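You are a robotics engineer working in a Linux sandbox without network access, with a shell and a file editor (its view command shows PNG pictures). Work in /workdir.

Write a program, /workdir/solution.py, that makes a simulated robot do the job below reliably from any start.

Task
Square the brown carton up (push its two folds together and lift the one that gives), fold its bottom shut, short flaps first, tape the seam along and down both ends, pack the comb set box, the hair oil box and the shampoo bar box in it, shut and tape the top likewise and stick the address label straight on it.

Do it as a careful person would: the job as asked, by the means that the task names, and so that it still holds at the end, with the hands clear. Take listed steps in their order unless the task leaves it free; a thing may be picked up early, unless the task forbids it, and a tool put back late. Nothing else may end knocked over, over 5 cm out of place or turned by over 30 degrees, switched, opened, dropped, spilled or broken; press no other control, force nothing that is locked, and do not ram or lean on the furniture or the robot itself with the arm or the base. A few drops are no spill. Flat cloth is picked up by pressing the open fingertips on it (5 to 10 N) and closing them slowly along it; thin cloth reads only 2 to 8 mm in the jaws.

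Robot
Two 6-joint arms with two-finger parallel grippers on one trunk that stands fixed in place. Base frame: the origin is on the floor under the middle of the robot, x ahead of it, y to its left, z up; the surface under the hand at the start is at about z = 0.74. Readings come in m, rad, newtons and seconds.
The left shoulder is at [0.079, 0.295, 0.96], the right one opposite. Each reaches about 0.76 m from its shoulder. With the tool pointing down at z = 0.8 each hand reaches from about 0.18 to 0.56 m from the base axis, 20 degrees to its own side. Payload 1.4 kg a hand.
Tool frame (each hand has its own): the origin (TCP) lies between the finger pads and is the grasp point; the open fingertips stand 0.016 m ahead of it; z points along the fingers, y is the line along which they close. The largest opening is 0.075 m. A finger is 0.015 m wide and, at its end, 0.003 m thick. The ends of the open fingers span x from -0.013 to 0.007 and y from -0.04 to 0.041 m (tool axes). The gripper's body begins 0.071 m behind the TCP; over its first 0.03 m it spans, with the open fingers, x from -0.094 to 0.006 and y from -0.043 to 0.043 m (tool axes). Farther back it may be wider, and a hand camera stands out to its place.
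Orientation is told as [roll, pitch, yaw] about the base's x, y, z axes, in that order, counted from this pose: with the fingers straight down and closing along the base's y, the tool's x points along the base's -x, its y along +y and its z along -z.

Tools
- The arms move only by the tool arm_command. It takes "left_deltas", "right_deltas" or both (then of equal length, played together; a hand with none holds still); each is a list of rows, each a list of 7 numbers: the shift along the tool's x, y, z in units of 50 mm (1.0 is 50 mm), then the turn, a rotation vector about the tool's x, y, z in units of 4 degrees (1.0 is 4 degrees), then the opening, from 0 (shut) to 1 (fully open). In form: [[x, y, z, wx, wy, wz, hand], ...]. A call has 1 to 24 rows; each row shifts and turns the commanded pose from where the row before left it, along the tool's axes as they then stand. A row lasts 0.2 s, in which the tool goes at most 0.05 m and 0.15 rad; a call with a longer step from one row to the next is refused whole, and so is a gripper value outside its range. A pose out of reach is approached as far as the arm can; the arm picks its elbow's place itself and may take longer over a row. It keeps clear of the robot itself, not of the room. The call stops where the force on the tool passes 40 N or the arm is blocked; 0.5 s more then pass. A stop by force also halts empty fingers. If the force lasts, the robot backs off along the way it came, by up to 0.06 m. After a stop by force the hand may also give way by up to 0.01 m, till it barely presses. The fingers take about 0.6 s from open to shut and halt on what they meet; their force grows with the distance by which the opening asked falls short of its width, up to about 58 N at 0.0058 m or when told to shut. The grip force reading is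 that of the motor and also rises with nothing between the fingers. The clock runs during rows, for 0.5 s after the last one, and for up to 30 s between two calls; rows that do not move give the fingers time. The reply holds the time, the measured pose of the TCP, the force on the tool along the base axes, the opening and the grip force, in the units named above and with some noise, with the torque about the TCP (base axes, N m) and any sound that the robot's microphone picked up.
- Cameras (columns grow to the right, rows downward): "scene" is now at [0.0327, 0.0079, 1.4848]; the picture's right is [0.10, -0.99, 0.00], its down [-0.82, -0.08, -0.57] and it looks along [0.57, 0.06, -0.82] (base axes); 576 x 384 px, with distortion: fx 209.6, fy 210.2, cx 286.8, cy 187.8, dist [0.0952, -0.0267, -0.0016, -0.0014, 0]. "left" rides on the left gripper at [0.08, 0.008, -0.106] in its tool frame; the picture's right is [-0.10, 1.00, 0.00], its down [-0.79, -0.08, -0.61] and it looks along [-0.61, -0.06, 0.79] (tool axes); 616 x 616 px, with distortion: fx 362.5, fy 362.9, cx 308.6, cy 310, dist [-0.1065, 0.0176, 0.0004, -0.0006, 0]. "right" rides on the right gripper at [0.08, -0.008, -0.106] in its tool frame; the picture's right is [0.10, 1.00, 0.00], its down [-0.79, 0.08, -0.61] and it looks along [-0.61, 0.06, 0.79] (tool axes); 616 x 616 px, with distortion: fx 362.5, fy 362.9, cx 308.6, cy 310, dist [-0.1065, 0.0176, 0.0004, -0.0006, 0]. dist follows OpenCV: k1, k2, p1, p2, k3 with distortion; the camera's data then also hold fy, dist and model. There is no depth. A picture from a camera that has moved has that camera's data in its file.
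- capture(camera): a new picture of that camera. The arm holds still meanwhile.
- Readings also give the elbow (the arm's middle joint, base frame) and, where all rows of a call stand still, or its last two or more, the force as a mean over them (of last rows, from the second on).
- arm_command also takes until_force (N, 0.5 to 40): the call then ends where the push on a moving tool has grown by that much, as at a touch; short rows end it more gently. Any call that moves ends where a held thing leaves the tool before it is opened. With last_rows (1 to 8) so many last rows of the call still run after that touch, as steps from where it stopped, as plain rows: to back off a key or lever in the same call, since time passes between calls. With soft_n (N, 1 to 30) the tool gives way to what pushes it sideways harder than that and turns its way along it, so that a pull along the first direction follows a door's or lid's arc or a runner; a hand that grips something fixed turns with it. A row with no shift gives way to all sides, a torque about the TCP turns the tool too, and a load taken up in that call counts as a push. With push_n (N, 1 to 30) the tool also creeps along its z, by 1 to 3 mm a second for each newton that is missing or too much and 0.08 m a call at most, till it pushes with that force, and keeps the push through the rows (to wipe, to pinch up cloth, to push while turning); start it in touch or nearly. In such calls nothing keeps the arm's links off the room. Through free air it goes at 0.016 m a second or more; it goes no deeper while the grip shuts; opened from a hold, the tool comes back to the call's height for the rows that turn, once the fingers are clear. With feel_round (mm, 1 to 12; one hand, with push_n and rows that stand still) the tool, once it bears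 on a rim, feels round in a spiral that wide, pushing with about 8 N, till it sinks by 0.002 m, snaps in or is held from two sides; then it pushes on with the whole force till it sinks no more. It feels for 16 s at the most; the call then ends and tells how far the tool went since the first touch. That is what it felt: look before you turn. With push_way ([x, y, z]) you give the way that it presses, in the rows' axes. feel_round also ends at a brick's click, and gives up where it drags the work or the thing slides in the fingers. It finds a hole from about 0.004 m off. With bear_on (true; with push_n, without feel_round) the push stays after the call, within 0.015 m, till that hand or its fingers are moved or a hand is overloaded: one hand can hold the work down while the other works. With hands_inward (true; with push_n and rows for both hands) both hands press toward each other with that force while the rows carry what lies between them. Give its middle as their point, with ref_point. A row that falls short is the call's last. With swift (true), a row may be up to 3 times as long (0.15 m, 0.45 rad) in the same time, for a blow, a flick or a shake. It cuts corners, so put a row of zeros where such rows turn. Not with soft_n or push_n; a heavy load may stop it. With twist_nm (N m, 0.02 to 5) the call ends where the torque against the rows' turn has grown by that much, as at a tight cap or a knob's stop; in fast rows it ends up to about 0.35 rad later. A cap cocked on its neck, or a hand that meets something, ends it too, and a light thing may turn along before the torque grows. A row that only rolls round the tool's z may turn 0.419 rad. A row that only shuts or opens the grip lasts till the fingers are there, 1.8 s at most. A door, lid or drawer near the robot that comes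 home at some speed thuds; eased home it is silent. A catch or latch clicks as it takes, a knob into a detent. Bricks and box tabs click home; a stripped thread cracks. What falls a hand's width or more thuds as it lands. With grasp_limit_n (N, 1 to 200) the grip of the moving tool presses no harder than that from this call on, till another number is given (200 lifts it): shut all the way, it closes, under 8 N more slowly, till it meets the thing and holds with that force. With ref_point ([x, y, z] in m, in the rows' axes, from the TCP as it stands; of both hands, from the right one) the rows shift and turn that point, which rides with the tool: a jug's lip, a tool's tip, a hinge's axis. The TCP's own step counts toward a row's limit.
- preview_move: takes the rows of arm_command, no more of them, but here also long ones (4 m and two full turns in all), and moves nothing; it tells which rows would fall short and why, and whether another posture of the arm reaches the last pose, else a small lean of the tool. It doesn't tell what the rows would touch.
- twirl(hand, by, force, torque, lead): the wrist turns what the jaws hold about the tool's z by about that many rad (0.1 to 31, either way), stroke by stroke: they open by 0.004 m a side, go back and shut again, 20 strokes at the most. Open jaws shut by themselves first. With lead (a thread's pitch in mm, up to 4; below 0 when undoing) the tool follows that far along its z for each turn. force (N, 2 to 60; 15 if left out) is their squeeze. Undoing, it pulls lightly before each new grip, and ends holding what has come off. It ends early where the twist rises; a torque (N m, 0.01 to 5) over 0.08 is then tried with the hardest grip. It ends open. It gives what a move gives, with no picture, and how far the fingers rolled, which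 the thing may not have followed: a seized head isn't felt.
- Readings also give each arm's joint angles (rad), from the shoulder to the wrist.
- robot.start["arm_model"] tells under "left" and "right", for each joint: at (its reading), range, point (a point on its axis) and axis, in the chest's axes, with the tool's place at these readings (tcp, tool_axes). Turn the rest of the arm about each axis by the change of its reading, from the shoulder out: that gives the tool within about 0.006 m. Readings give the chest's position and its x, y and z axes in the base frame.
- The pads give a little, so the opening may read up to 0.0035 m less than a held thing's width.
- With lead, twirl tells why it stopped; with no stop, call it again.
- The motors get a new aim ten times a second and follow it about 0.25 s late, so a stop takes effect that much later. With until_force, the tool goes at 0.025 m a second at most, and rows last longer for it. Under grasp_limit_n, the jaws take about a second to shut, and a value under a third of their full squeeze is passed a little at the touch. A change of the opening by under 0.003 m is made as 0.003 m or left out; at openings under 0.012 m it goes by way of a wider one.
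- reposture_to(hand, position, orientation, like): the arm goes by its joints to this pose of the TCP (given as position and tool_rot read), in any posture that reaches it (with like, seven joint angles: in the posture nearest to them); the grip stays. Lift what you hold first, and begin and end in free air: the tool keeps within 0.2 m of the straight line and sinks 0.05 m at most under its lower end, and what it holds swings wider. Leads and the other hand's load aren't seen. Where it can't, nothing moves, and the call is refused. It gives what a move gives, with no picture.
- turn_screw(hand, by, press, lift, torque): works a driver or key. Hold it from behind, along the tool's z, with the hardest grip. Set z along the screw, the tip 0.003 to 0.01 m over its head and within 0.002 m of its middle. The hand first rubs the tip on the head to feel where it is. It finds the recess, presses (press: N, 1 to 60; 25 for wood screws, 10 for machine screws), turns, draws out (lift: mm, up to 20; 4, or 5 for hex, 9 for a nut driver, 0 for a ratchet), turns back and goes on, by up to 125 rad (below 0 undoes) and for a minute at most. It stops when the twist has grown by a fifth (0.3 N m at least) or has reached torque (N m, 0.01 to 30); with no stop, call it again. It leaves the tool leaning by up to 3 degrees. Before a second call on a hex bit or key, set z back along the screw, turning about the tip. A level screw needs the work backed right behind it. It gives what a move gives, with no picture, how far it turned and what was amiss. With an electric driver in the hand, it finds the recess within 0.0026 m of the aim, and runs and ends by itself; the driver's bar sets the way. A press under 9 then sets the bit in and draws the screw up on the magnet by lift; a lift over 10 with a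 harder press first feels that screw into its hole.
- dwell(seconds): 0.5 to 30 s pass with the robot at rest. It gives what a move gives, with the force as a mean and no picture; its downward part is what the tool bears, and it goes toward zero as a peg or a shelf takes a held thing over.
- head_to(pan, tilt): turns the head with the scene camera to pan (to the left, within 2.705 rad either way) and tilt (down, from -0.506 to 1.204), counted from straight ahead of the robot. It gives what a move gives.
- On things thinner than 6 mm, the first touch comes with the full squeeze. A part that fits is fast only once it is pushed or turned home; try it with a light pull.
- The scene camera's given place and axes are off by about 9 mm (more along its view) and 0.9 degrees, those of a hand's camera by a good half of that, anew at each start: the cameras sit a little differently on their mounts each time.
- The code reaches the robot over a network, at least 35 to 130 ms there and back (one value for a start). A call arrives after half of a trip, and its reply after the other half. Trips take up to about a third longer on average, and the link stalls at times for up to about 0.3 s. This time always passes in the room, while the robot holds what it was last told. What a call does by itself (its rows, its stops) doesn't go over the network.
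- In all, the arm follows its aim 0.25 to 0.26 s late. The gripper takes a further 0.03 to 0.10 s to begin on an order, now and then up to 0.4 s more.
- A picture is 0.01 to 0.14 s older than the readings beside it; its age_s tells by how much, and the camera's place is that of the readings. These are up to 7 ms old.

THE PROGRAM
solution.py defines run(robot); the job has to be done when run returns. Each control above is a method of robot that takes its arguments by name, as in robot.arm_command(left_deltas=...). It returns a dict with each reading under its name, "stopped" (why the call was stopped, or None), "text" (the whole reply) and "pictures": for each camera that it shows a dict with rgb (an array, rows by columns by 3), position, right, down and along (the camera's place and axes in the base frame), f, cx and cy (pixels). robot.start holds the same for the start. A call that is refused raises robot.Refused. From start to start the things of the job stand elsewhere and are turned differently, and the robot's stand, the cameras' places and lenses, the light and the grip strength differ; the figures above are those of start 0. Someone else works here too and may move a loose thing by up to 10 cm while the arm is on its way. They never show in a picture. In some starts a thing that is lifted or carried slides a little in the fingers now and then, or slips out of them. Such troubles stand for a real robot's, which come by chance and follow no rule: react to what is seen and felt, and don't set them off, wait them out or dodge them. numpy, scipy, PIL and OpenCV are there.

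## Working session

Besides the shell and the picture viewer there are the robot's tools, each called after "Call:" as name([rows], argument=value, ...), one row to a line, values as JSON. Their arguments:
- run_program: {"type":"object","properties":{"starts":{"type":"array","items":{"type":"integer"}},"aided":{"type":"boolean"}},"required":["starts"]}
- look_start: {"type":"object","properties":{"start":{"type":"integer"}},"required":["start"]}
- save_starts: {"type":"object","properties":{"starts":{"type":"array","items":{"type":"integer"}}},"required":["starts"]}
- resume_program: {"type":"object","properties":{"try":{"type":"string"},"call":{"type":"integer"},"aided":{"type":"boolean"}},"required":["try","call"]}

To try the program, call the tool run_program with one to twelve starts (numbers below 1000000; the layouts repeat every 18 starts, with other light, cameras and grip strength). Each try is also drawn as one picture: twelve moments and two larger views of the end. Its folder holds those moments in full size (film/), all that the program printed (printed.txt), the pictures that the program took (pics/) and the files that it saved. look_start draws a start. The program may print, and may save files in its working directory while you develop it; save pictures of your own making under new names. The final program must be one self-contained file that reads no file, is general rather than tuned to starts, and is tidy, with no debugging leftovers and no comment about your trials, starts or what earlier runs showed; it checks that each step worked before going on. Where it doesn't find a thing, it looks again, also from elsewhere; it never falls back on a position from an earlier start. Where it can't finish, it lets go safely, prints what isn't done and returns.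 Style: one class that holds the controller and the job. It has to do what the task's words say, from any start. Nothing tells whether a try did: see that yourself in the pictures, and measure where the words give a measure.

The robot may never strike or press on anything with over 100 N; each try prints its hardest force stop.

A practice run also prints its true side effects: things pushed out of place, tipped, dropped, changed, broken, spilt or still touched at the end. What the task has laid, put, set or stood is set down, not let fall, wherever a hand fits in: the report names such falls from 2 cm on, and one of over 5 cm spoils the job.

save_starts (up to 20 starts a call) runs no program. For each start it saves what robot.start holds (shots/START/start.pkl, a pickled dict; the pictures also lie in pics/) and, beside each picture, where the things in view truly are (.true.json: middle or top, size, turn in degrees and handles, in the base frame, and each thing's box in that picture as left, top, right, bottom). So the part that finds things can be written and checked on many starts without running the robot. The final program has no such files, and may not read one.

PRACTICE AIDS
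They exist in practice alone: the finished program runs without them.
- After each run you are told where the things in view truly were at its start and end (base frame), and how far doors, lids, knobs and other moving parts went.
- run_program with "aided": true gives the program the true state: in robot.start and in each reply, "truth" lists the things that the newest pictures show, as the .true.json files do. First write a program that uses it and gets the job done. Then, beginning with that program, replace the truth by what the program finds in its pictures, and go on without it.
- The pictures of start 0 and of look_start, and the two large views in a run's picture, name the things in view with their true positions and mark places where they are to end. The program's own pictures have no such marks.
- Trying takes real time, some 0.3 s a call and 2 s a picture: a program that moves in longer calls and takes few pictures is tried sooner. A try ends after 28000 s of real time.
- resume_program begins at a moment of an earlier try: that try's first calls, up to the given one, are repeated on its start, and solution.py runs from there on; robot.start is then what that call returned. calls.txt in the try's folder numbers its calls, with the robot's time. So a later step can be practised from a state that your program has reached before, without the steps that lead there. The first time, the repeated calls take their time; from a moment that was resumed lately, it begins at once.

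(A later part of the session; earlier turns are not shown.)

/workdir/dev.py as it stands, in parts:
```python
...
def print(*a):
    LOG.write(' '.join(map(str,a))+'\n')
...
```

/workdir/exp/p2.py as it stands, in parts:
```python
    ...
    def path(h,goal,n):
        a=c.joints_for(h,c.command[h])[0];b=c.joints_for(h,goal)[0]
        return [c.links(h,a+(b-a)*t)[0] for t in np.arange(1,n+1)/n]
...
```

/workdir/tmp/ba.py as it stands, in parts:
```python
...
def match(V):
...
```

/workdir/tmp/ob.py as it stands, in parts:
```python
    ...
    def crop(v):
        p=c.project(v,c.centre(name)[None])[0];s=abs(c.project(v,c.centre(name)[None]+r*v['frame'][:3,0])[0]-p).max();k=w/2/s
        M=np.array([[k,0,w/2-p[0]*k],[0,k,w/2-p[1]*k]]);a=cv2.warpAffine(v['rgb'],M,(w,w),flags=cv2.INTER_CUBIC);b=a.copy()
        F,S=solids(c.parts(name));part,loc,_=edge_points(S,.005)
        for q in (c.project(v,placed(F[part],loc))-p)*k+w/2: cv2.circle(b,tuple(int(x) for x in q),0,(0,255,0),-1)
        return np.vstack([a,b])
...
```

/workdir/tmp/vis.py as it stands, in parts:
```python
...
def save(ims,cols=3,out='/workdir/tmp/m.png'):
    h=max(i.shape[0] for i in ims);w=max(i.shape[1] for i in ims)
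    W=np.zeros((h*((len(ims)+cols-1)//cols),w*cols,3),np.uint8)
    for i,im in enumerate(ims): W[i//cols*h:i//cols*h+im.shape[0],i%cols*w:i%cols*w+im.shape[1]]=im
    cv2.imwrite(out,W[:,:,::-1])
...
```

View /workdir/tmp/m.png

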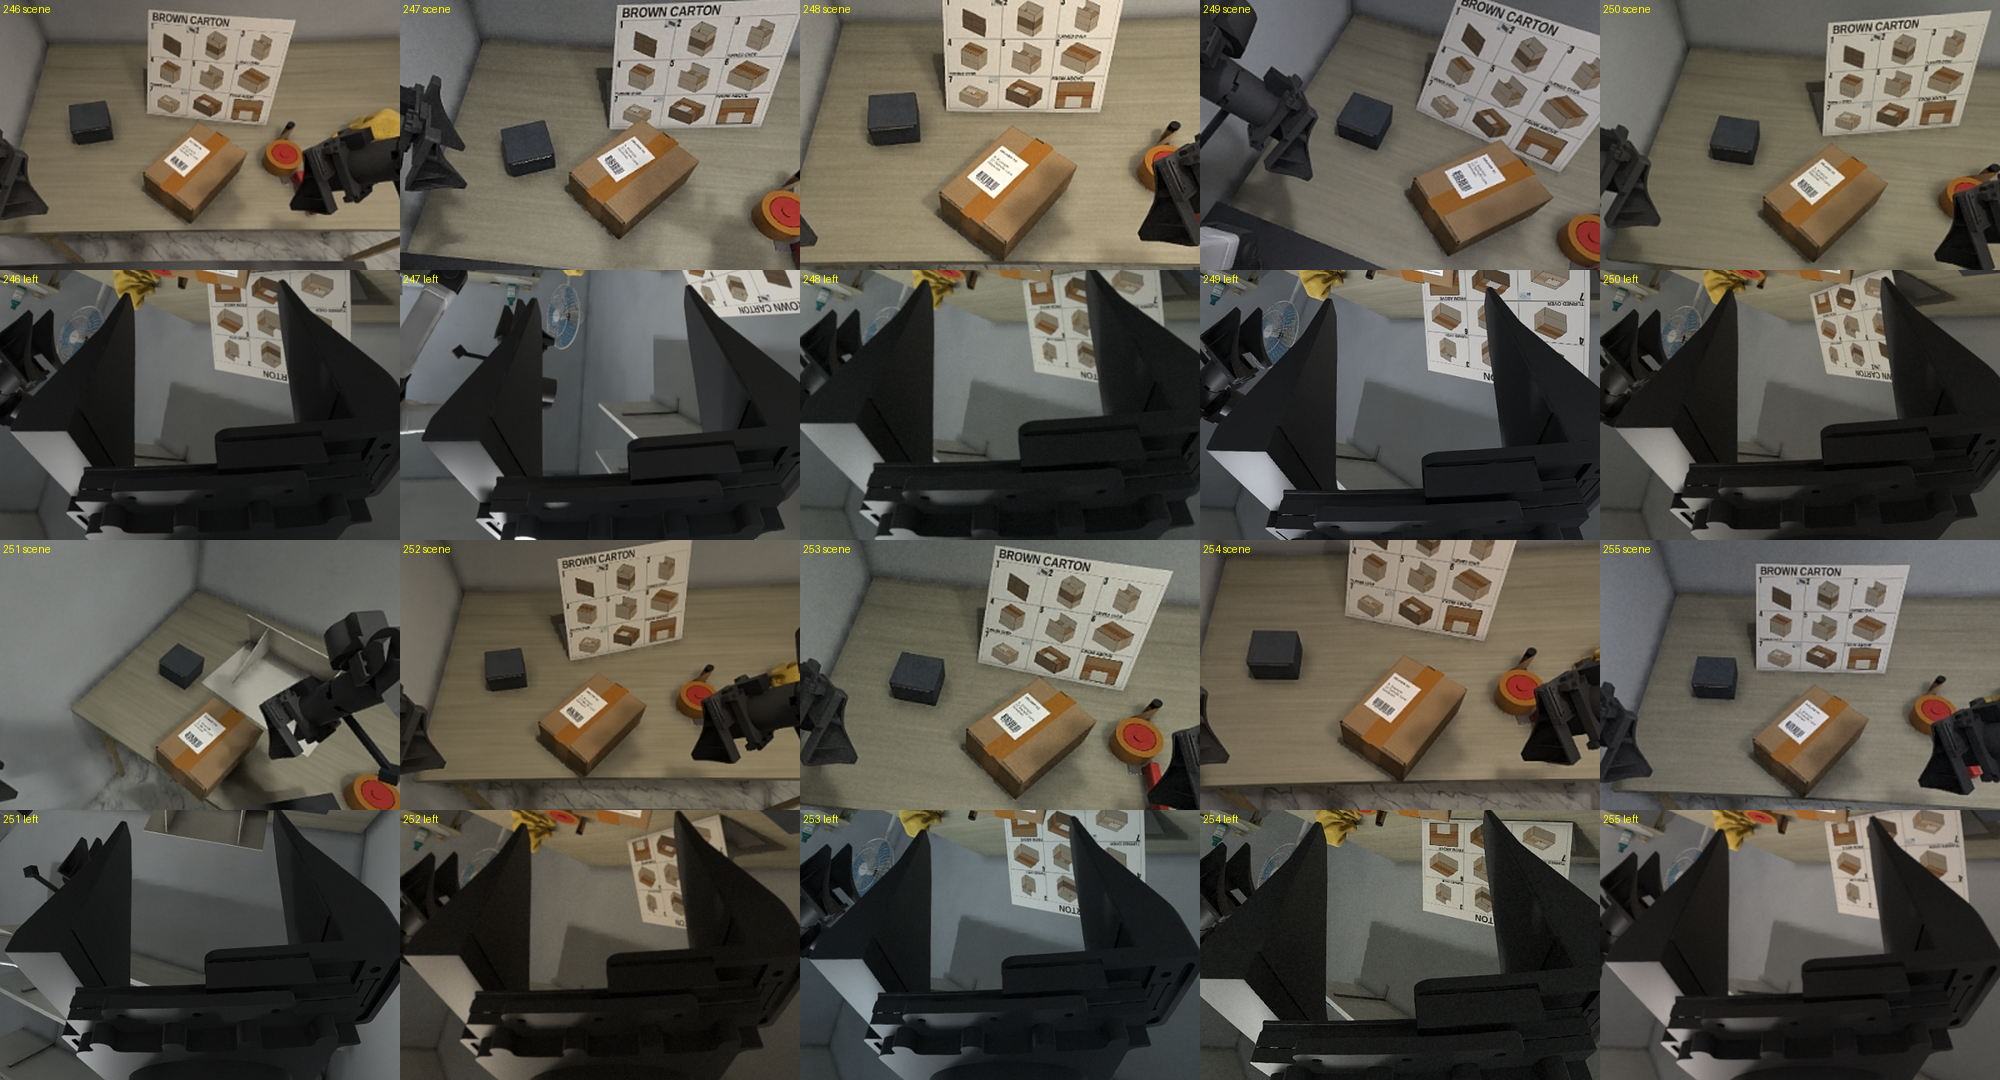

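```bash
cd /workdir; cmp solution.py old/solution_113.py && echo same; ls runs/113_start251 runs/113_start251/film; echo; cat runs/113_start251/printed.txt | head -60; echo ----; cat runs/113_start247/printed.txt | head -40
```

```text
same
runs/113_start251:
calls.txt
film
film.png
pics
printed.txt
solution.py

runs/113_start251/film:
00_0s.png
01_1077s.png
02_1807s.png
03_2049s.png
04_2209s.png
05_2457s.png
06_2546s.png
07_2657s.png
08_2739s.png
09_2880s.png
10_3005s.png
11_3009s.png

Trouble in trying to lay the gun ready: the arms were stopped (stopped in row 3 (right hand): the force on the tool passed its limit at 40 N (the readings are from after the stop)).
Trouble in trying to bend the left flap: the left flap jams.
Trouble in trying to bend the left flap: the left flap jams.
Trouble in trying to bend the left flap: the arms were stopped (stopped in row 6 (right hand): the held thing left the tool).
Trouble in trying to bend the left flap: the left flap is not between the fingers.
Trouble in trying to tape the seam: the tape has not stuck to the carton's end.
Trouble in trying to pack the comb set box: the comb set box has been moved.
Trouble in trying to pack the hair oil box: the hair oil box has been moved.
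Trouble in trying to pack the hair oil box: there is no gap beside the hair oil box.
Trouble in trying to pack the shampoo bar box: something is in the hand's way.
Trouble in trying to tape the seam: there is no room for it.
The carton is packed, taped and labelled.
----
Trouble in trying to pack the shampoo bar box: something is in the shampoo bar box's way.
Giving up: the label is not straight on the top.
Not done: stick the label on straight.
```

View /workdir/runs/113_start251/film.png

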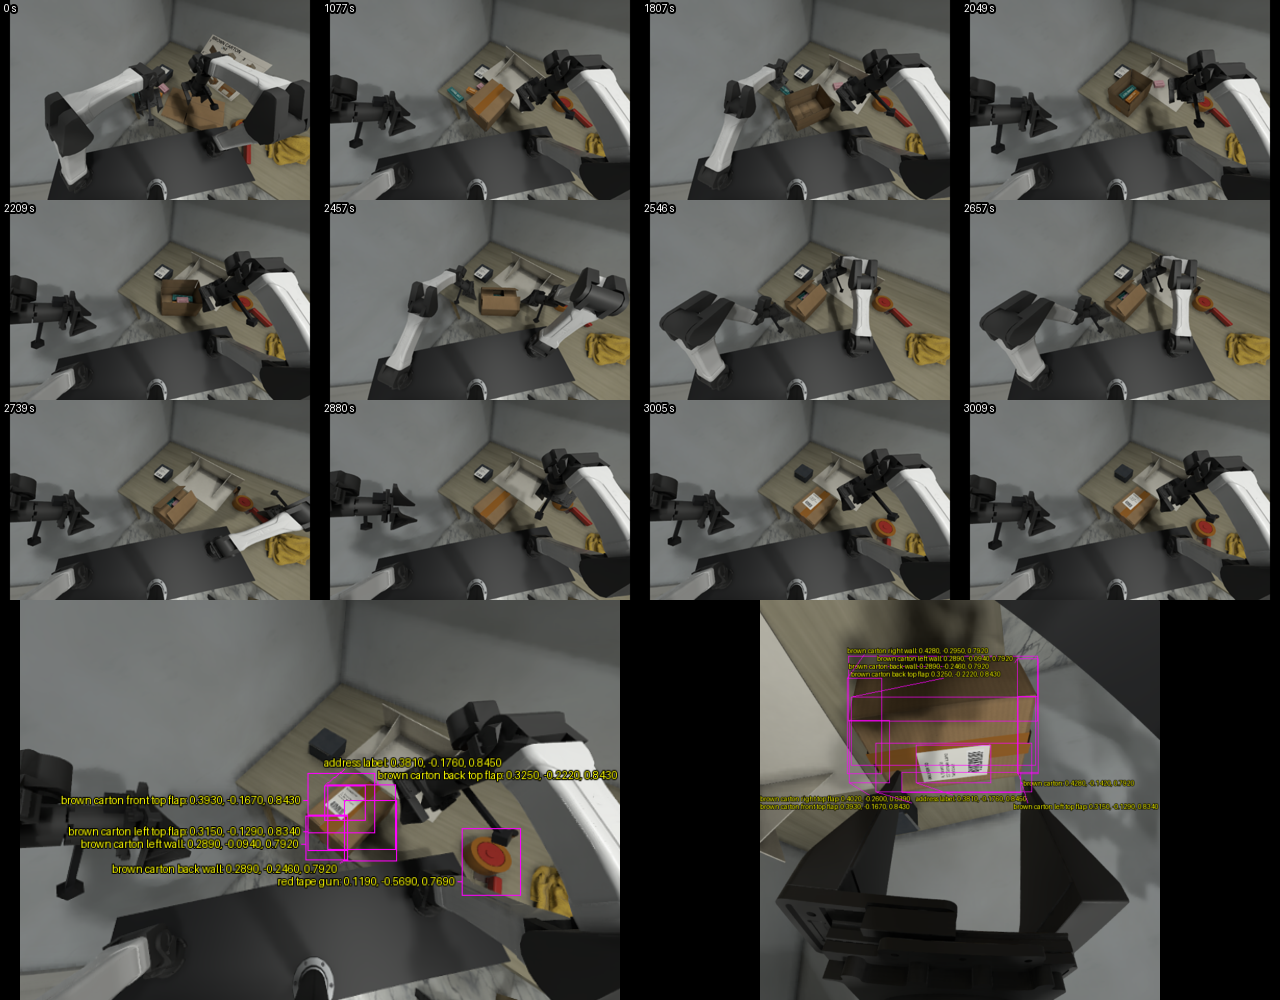

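```bash
cd /workdir; python3 - <<'E'
import glob,os,re
from PIL import Image,ImageDraw
fs=sorted(glob.glob('runs/113_start251/pics/*scene*.png')+glob.glob('runs/113_start251/pics/*scene*.jpg'),key=lambda f:int(re.match(r'\d+',os.path.basename(f)).group()))
print(len(fs),[os.path.basename(f)[:4] for f in fs[:60]])
sel=fs[:30]
W,H=300,200
m=Image.new('RGB',(W*5,H*6))
for i,f in enumerate(sel):
    im=Image.open(f).convert('RGB').resize((W,H)); ImageDraw.Draw(im).text((3,3),os.path.basename(f),fill='yellow'); m.paste(im,(i%5*W,i//5*H))
m.save('/tmp/sign251.png')
fs=sorted([f for f in glob.glob('runs/113_start247/pics/*') if f.endswith(('png','jpg'))],key=lambda f:int(re.match(r'\d+',os.path.basename(f)).group()))
sel=fs[-12:]
m=Image.new('RGB',(380*4,380*3))
for i,f in enumerate(sel):
    im=Image.open(f).convert('RGB'); im.thumbnail((380,380)); ImageDraw.Draw(im).text((3,3),os.path.basename(f),fill='yellow'); m.paste(im,(i%4*380,i//4*380))
m.save('/tmp/lab247.png')
E
grep -n -i "stop" runs/113_start251/calls.txt | head -8; ls -l --time-style=full-iso runs/113_start2*/calls.txt
```

```text
140 ['000_', '005_', '015_', '030_', '050_', '069_', '076_', '082_', '102_', '108_', '135_', '141_', '148_', '163_', '170_', '197_', '203_', '223_', '230_', '244_', '249_', '274_', '279_', '305_', '310_', '338_', '343_', '364_', '369_', '394_', '399_', '423_', '429_', '444_', '450_', '463_', '489_', '494_', '501_', '519_', '525_', '531_', '544_', '550_', '568_', '603_', '607_', '613_', '619_', '635_', '690_', '694_', '709_', '715_', '733_', '787_', '791_', '806_', '812_', '818_']
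-rw-r--r-- 1 agent agent 21683 1970-01-01 00:00:00.000000000 +0000 runs/113_start246/calls.txt
-rw-r--r-- 1 agent agent 27240 1970-01-01 00:00:00.000000000 +0000 runs/113_start247/calls.txt
-rw-r--r-- 1 agent agent 23681 1970-01-01 00:00:00.000000000 +0000 runs/113_start248/calls.txt
-rw-r--r-- 1 agent agent 22797 1970-01-01 00:00:00.000000000 +0000 runs/113_start249/calls.txt
-rw-r--r-- 1 agent agent 23640 1970-01-01 00:00:00.000000000 +0000 runs/113_start250/calls.txt
-rw-r--r-- 1 agent agent 41228 1970-01-01 00:00:00.000000000 +0000 runs/113_start251/calls.txt
-rw-r--r-- 1 agent agent 23793 1970-01-01 00:00:00.000000000 +0000 runs/113_start252/calls.txt
-rw-r--r-- 1 agent agent 24848 1970-01-01 00:00:00.000000000 +0000 runs/113_start253/calls.txt
-rw-r--r-- 1 agent agent 22703 1970-01-01 00:00:00.000000000 +0000 runs/113_start254/calls.txt
-rw-r--r-- 1 agent agent 25398 1970-01-01 00:00:00.000000000 +0000 runs/113_start255/calls.txt
```

View /tmp/sign251.png

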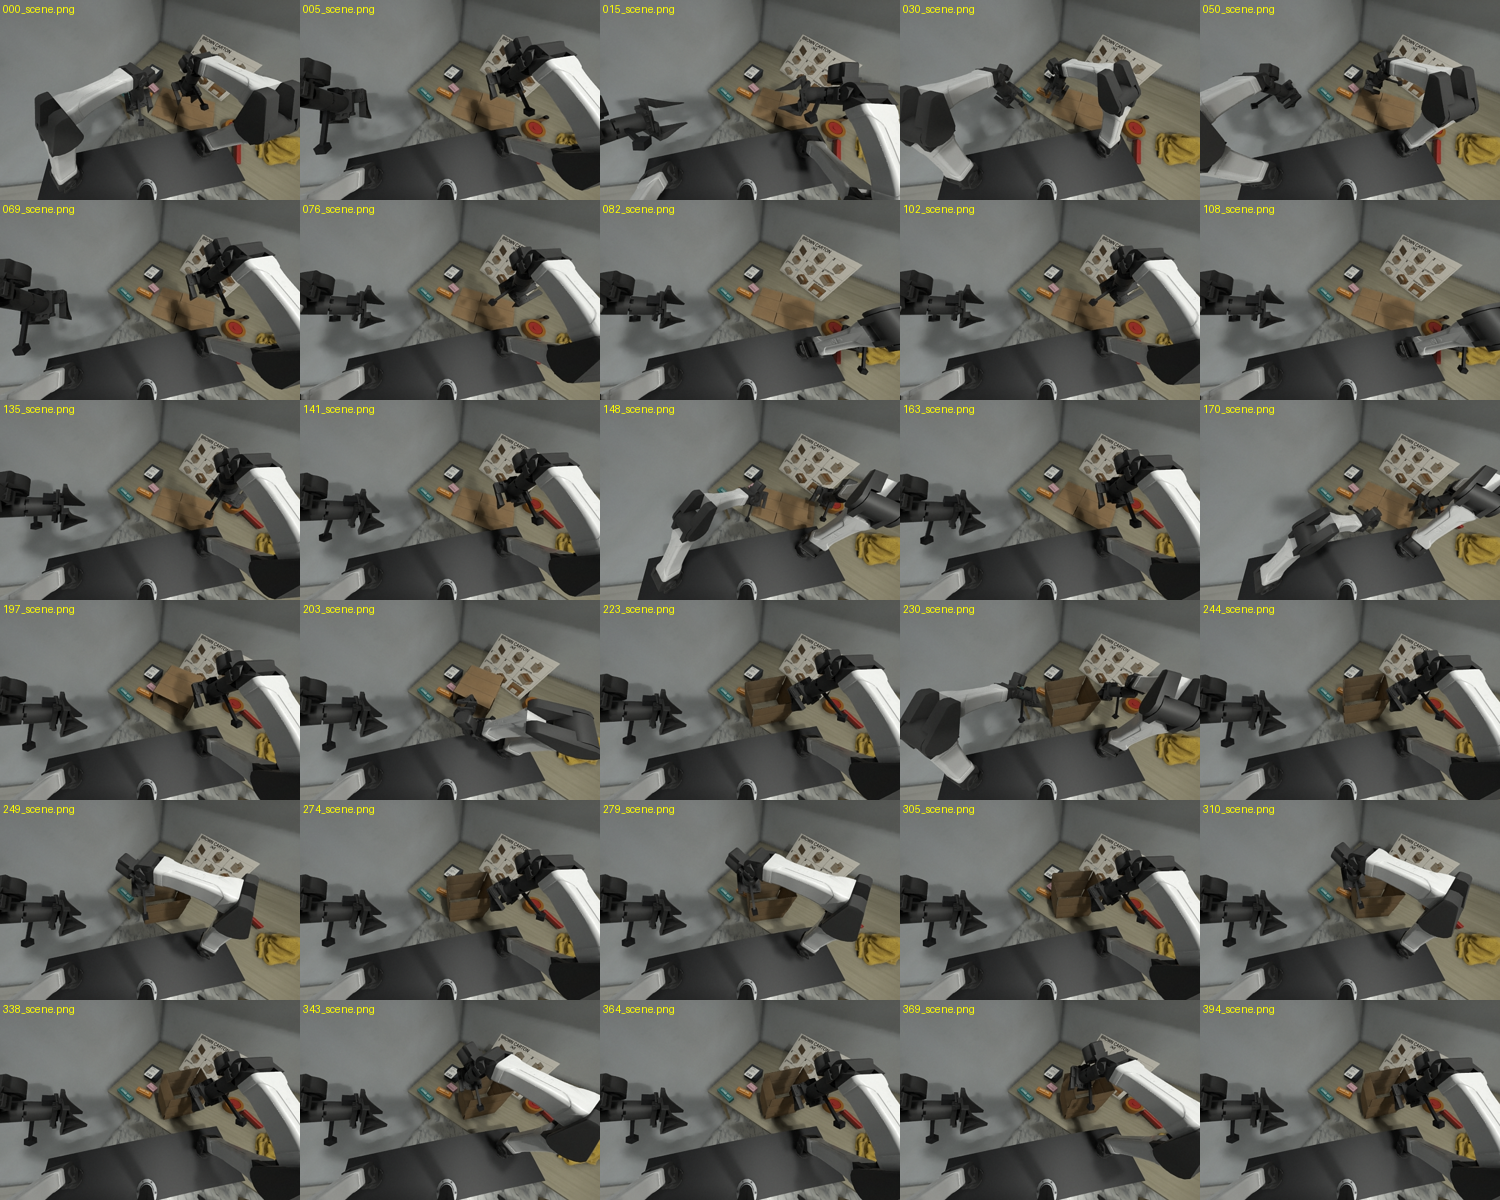

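View /tmp/lab247.png

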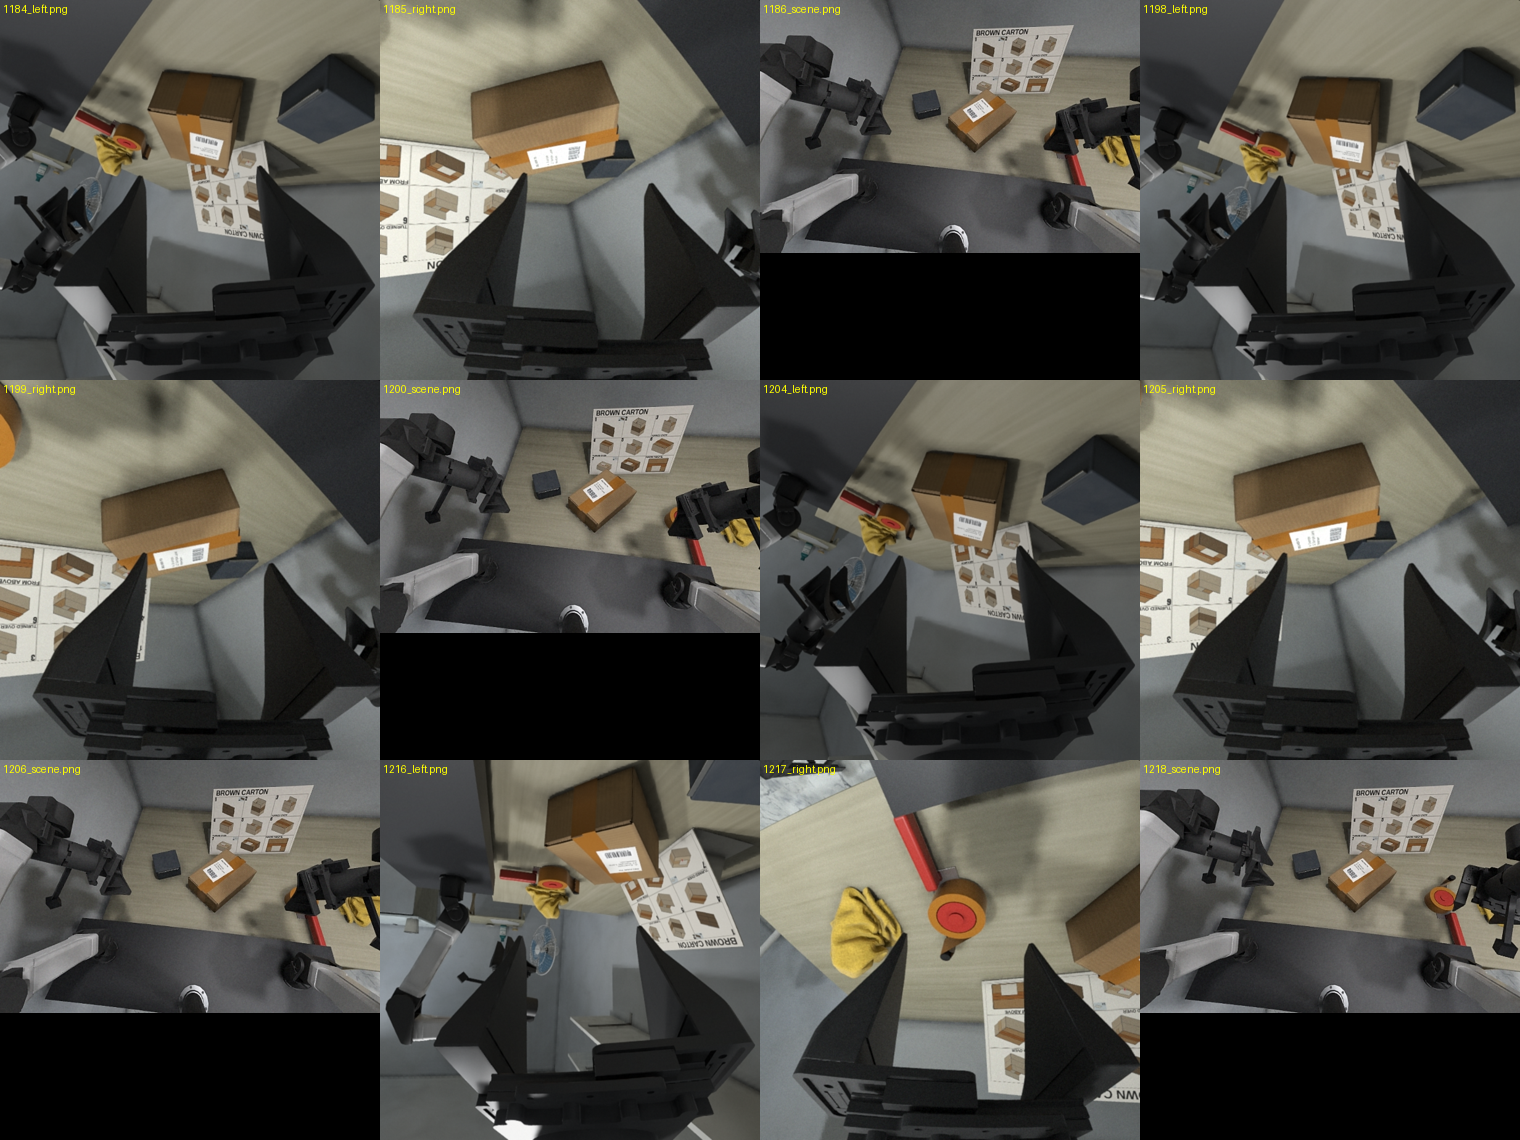

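```bash
cd /workdir; python3 - <<'E'
import glob,os,re
from PIL import Image,ImageDraw
fs=sorted(glob.glob('runs/113_start251/pics/*scene*.png'),key=lambda f:int(re.match(r'\d+',os.path.basename(f)).group()))
sel=fs[30:55]
W,H=300,200
m=Image.new('RGB',(W*5,H*5))
for i,f in enumerate(sel):
    im=Image.open(f).convert('RGB').crop((190,40,550,280)).resize((W,H)); ImageDraw.Draw(im).text((3,3),os.path.basename(f),fill='yellow'); m.paste(im,(i%5*W,i//5*H))
m.save('/tmp/sign251b.png')
E
```

```text
(no output)
```

View /tmp/sign251b.png

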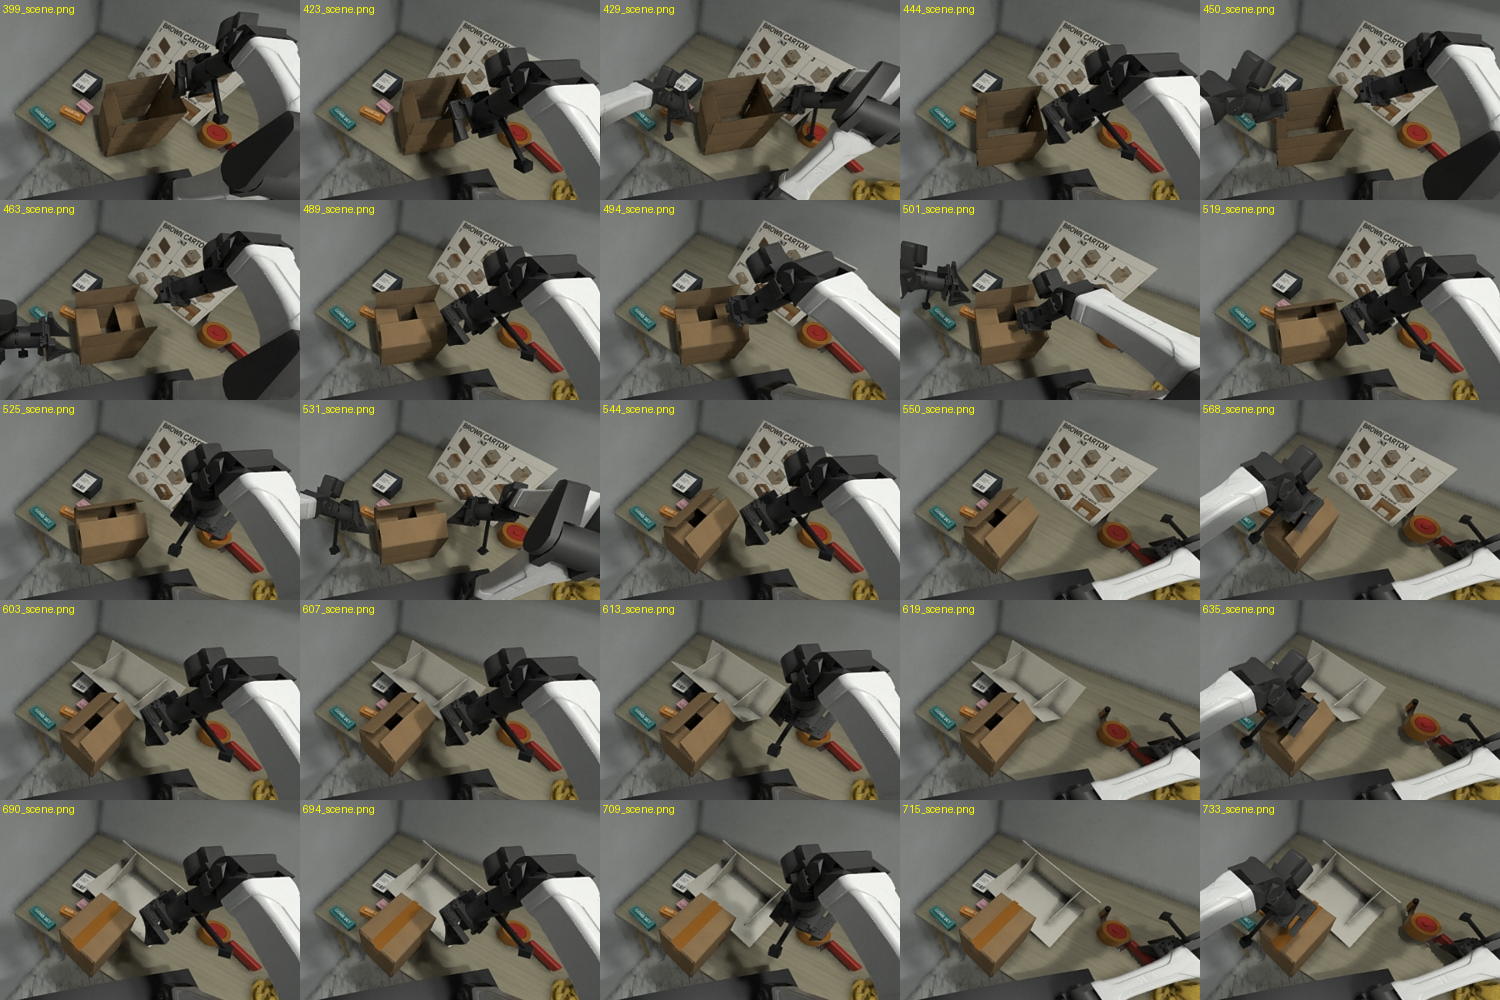

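Call:
run_program(starts=[256,257])

```text
start 256: the program ran to its end; ended at 2401 s after 1225 calls; force stops 0; side effects: none; picture: runs/114_start256/film.png
truly, at the start (base frame, m): brown carton middle [0.445, 0.288, 0.742], turned -33.0 degrees; comb set box middle [0.221, 0.336, 0.753], turned -45.0 degrees; brown carton inside top [0.42, 0.251, 0.828], turned -33.0 degrees; hair oil box middle [0.226, 0.445, 0.76], turned -45.0 degrees; shampoo bar box middle [0.302, 0.491, 0.756], turned 114.0 degrees; address label middle [0.364, 0.571, 0.815], turned -32.0 degrees; label feeder middle [0.378, 0.593, 0.777], turned -32.0 degrees; brown carton front bottom flap middle [0.393, 0.21, 0.742], turned to 0.0 degrees (shut 90.0, open 0.0); brown carton left bottom flap middle [0.366, 0.232, 0.749], turned to 0.0 degrees (shut 90.0, open 0.0); brown carton left top flap middle [0.465, 0.382, 0.749], turned to 0.0 degrees (shut 90.0, open 0.0); brown carton left wall middle [0.415, 0.307, 0.749], turned to 2.0 degrees (shut 90.0, open 0.0); brown carton back bottom flap middle [0.535, 0.116, 0.752], turned to 0.0 degrees (shut 90.0, open 0.0); brown carton front top flap middle [0.497, 0.366, 0.742], turned to 0.0 degrees (shut 90.0, open 0.0); brown carton right bottom flap middle [0.566, 0.1, 0.745], turned to -0.0 degrees (shut 90.0, open 0.0); brown carton back wall middle [0.586, 0.194, 0.752], turned to 178.0 degrees (shut 90.0, open 0.0)
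truly, at the end (base frame, m): brown carton middle [0.352, 0.081, 0.872], turned -37.0 degrees; comb set box middle [0.221, 0.336, 0.753], turned -45.0 degrees; brown carton inside top [0.403, 0.149, 0.919], turned -37.0 degrees; hair oil box middle [0.226, 0.445, 0.76], turned -45.0 degrees; shampoo bar box middle [0.302, 0.491, 0.756], turned 114.0 degrees; address label middle [0.364, 0.571, 0.815], turned -32.0 degrees; brown carton left bottom flap middle [0.338, 0.2, 0.916], turned to 96.9 degrees (shut 90.0, open 0.0); brown carton left wall middle [0.304, 0.226, 0.874], turned to 92.1 degrees (shut 90.0, open 0.0); brown carton back bottom flap middle [0.431, 0.197, 0.957], turned to 44.9 degrees (shut 90.0, open 0.0); brown carton front bottom flap middle [0.371, 0.107, 0.949], turned to 53.3 degrees (shut 90.0, open 0.0); brown carton left top flap middle [0.306, 0.227, 0.784], turned to 0.6 degrees (shut 90.0, open 0.0); brown carton back wall middle [0.451, 0.223, 0.877], turned to 87.9 degrees (shut 90.0, open 0.0); brown carton right bottom flap middle [0.462, 0.103, 0.917], turned to 95.1 degrees (shut 90.0, open 0.0); brown carton back top flap middle [0.452, 0.225, 0.783], turned to 0.6 degrees (shut 90.0, open 0.0); brown carton front top flap middle [0.353, 0.082, 0.778], turned to -1.8 degrees (shut 90.0, open 0.0); brown carton right wall middle [0.499, 0.079, 0.875], turned to 92.1 degrees (shut 90.0, open 0.0)
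truly, parts that move: brown carton front bottom flap turns from 90 (shut) to 0 (open) degrees: 0 at the start, -1.5 to 90.6 on the way, 53.3 at the end; brown carton left bottom flap turns from 90 (shut) to 0 (open) degrees: 0 at the start, -2.2 to 160.6 on the way, 96.9 at the end; brown carton left top flap turns from 90 (shut) to 0 (open) degrees: 0 at the start, 0 to 0.6 on the way, 0.6 at the end; brown carton left wall turns from 90 (shut) to 0 (open) degrees: 2 at the start, 2 to 134.2 on the way, 92.1 at the end; brown carton back bottom flap turns from 90 (shut) to 0 (open) degrees: 0 at the start, -10.1 to 79.5 on the way, 44.9 at the end; brown carton front top flap turns from 90 (shut) to 0 (open) degrees: 0 at the start, -3.6 to 1.7 on the way, -1.8 at the end; brown carton right bottom flap turns from 90 (shut) to 0 (open) degrees: -0 at the start, -0.6 to 157.3 on the way, 95.1 at the end; brown carton back wall turns from 90 (shut) to 0 (open) degrees: 178 at the start, 45.8 to 178 on the way, 87.9 at the end
Trouble in trying to lay the gun ready: the arms were stopped (right hand out of reach, approached as far as the arm can: row 1 (row 1: the arm can't take that pose from this posture).
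Trouble in trying to tape the seam: there is no room for it.
Trouble in trying to tape the seam: there is no room for it.
Trouble in trying to tape the seam: there is no room for it.
Trouble in trying to tape the seam: there is no room for it.
Trouble in trying to tape the seam: there is no room for it.
Giving up: could not tape the seam.
Not done: tape its bottom; turn it over; pack the comb set box; pack the hair oil box; pack the shampoo bar box; fold its top shut; tape its top; put the gun back; stick the label on straight.

start 257: the program ran to its end; ended at 1603 s after 1008 calls; force stops 0; side effects: none; picture: runs/114_start257/film.png
truly, at the start (base frame, m): brown carton middle [0.456, -0.07, 0.742], turned -98.0 degrees; comb set box middle [0.304, 0.163, 0.753], turned -94.0 degrees; brown carton inside top [0.411, -0.064, 0.828], turned -98.0 degrees; hair oil box middle [0.377, 0.196, 0.76], turned -88.0 degrees; shampoo bar box middle [0.443, 0.161, 0.756], turned -89.0 degrees; address label middle [0.56, 0.176, 0.815], turned -100.0 degrees; brown carton front bottom flap middle [0.363, -0.057, 0.742], turned to 0.0 degrees (shut 90.0, open 0.0); brown carton back bottom flap middle [0.339, -0.225, 0.752], turned to 0.0 degrees (shut 90.0, open 0.0); brown carton left bottom flap middle [0.371, -0.022, 0.749], turned to 0.0 degrees (shut 90.0, open 0.0); brown carton back wall middle [0.432, -0.238, 0.752], turned to 178.0 degrees (shut 90.0, open 0.0); brown carton left wall middle [0.46, -0.035, 0.749], turned to 2.0 degrees (shut 90.0, open 0.0); label feeder middle [0.586, 0.172, 0.777], turned -100.0 degrees; brown carton left top flap middle [0.55, -0.048, 0.749], turned to 0.0 degrees (shut 90.0, open 0.0); brown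 carton front top flap middle [0.548, -0.083, 0.742], turned to 0.0 degrees (shut 90.0, open 0.0); brown carton back top flap middle [0.525, -0.251, 0.752], turned to 0.0 degrees (shut 90.0, open 0.0)
truly, at the end (base frame, m): brown carton middle [0.488, -0.014, 0.792], turned -42.0 degrees; address label middle [0.454, -0.06, 0.845], turned -133.0 degrees; brown carton back top flap middle [0.406, -0.115, 0.843], turned to 90.2 degrees (shut 90.0, open 0.0); brown carton back wall middle [0.377, -0.147, 0.792], turned to 92.3 degrees (shut 90.0, open 0.0); brown carton left top flap middle [0.375, -0.026, 0.835], turned to 96.0 degrees (shut 90.0, open 0.0); brown carton right top flap middle [0.49, -0.134, 0.839], turned to 89.9 degrees (shut 90.0, open 0.0); brown carton left wall middle [0.342, 0.001, 0.792], turned to 87.7 degrees (shut 90.0, open 0.0); brown carton front top flap middle [0.459, -0.046, 0.843], turned to 90.1 degrees (shut 90.0, open 0.0); brown carton back bottom flap middle [0.406, -0.115, 0.742], turned to 90.0 degrees (shut 90.0, open 0.0); brown carton right wall middle [0.523, -0.162, 0.792], turned to 87.7 degrees (shut 90.0, open 0.0); red tape gun middle [0.44, -0.436, 0.769], turned 7.0 degrees
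truly, parts that move: brown carton front bottom flap turns from 90 (shut) to 0 (open) degrees: 0 at the start, 0 to 90.6 on the way, 90 at the end; brown carton back bottom flap turns from 90 (shut) to 0 (open) degrees: 0 at the start, -11 to 90.1 on the way, 90 at the end; brown carton left bottom flap turns from 90 (shut) to 0 (open) degrees: 0 at the start, -0.6 to 160.1 on the way, 90 at the end; brown carton back wall turns from 90 (shut) to 0 (open) degrees: 178 at the start, 46.1 to 178 on the way, 92.3 at the end; brown carton left wall turns from 90 (shut) to 0 (open) degrees: 2 at the start, 2 to 133.9 on the way, 87.7 at the end; brown carton left top flap turns from 90 (shut) to 0 (open) degrees: 0 at the start, -4.8 to 158.7 on the way, 96 at the end; brown carton front top flap turns from 90 (shut) to 0 (open) degrees: 0 at the start, -4.1 to 90.1 on the way, 90.1 at the end; brown carton back top flap turns from 90 (shut) to 0 (open) degrees: 0 at the start, 0 to 90.3 on the way, 90.2 at the end
Trouble in trying to pack the comb set box: the comb set box has been moved.
The carton is packed, taped and labelled.
```

```bash
cd /workdir; cmp solution.py runs/114_start257/solution.py && echo same
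```

```text
same
```

View /workdir/runs/114_start257/film.png

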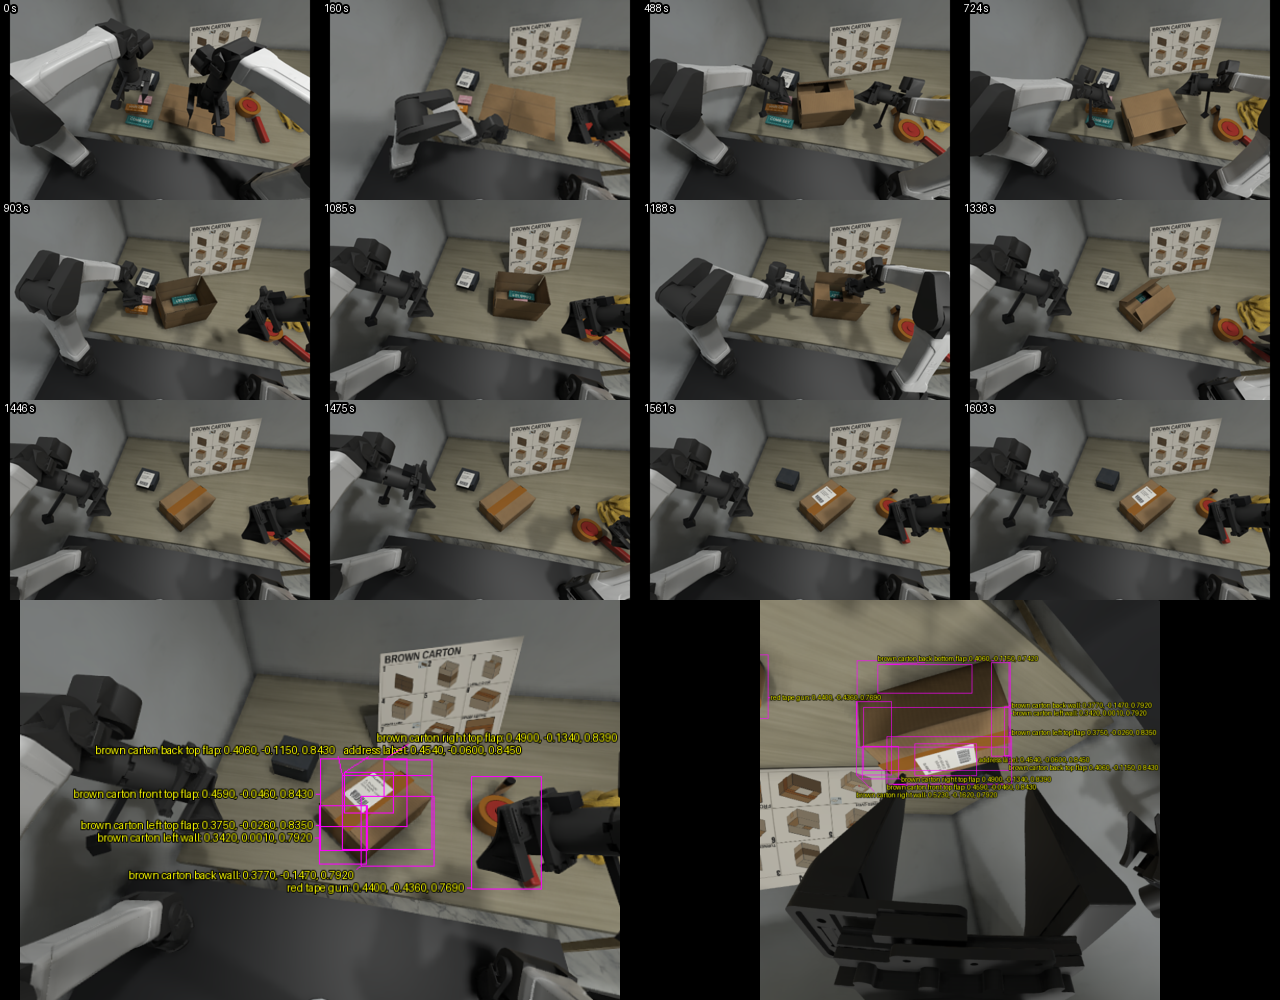

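View /workdir/runs/114_start256/film.png

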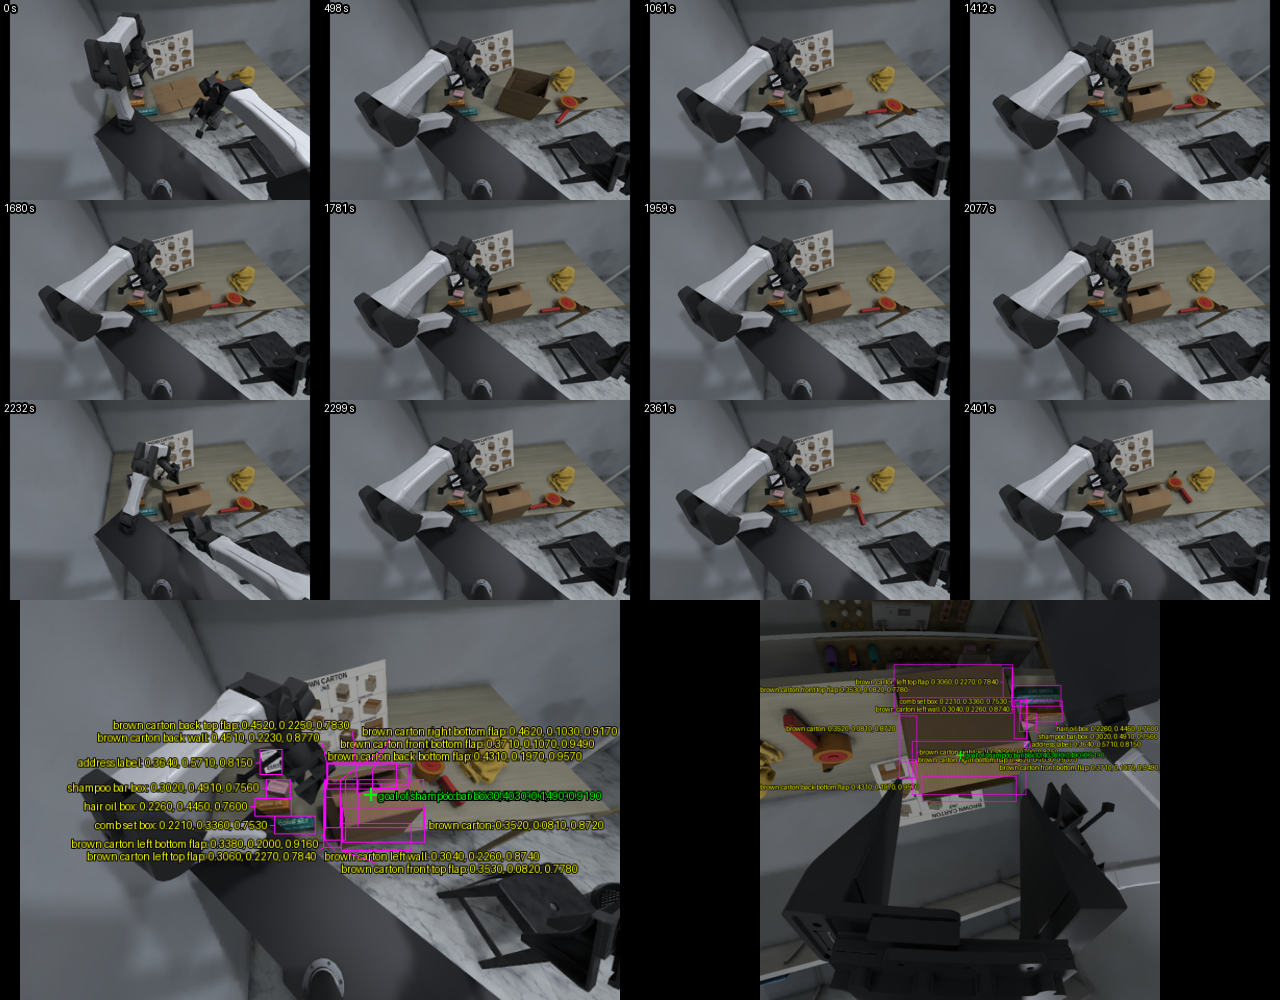

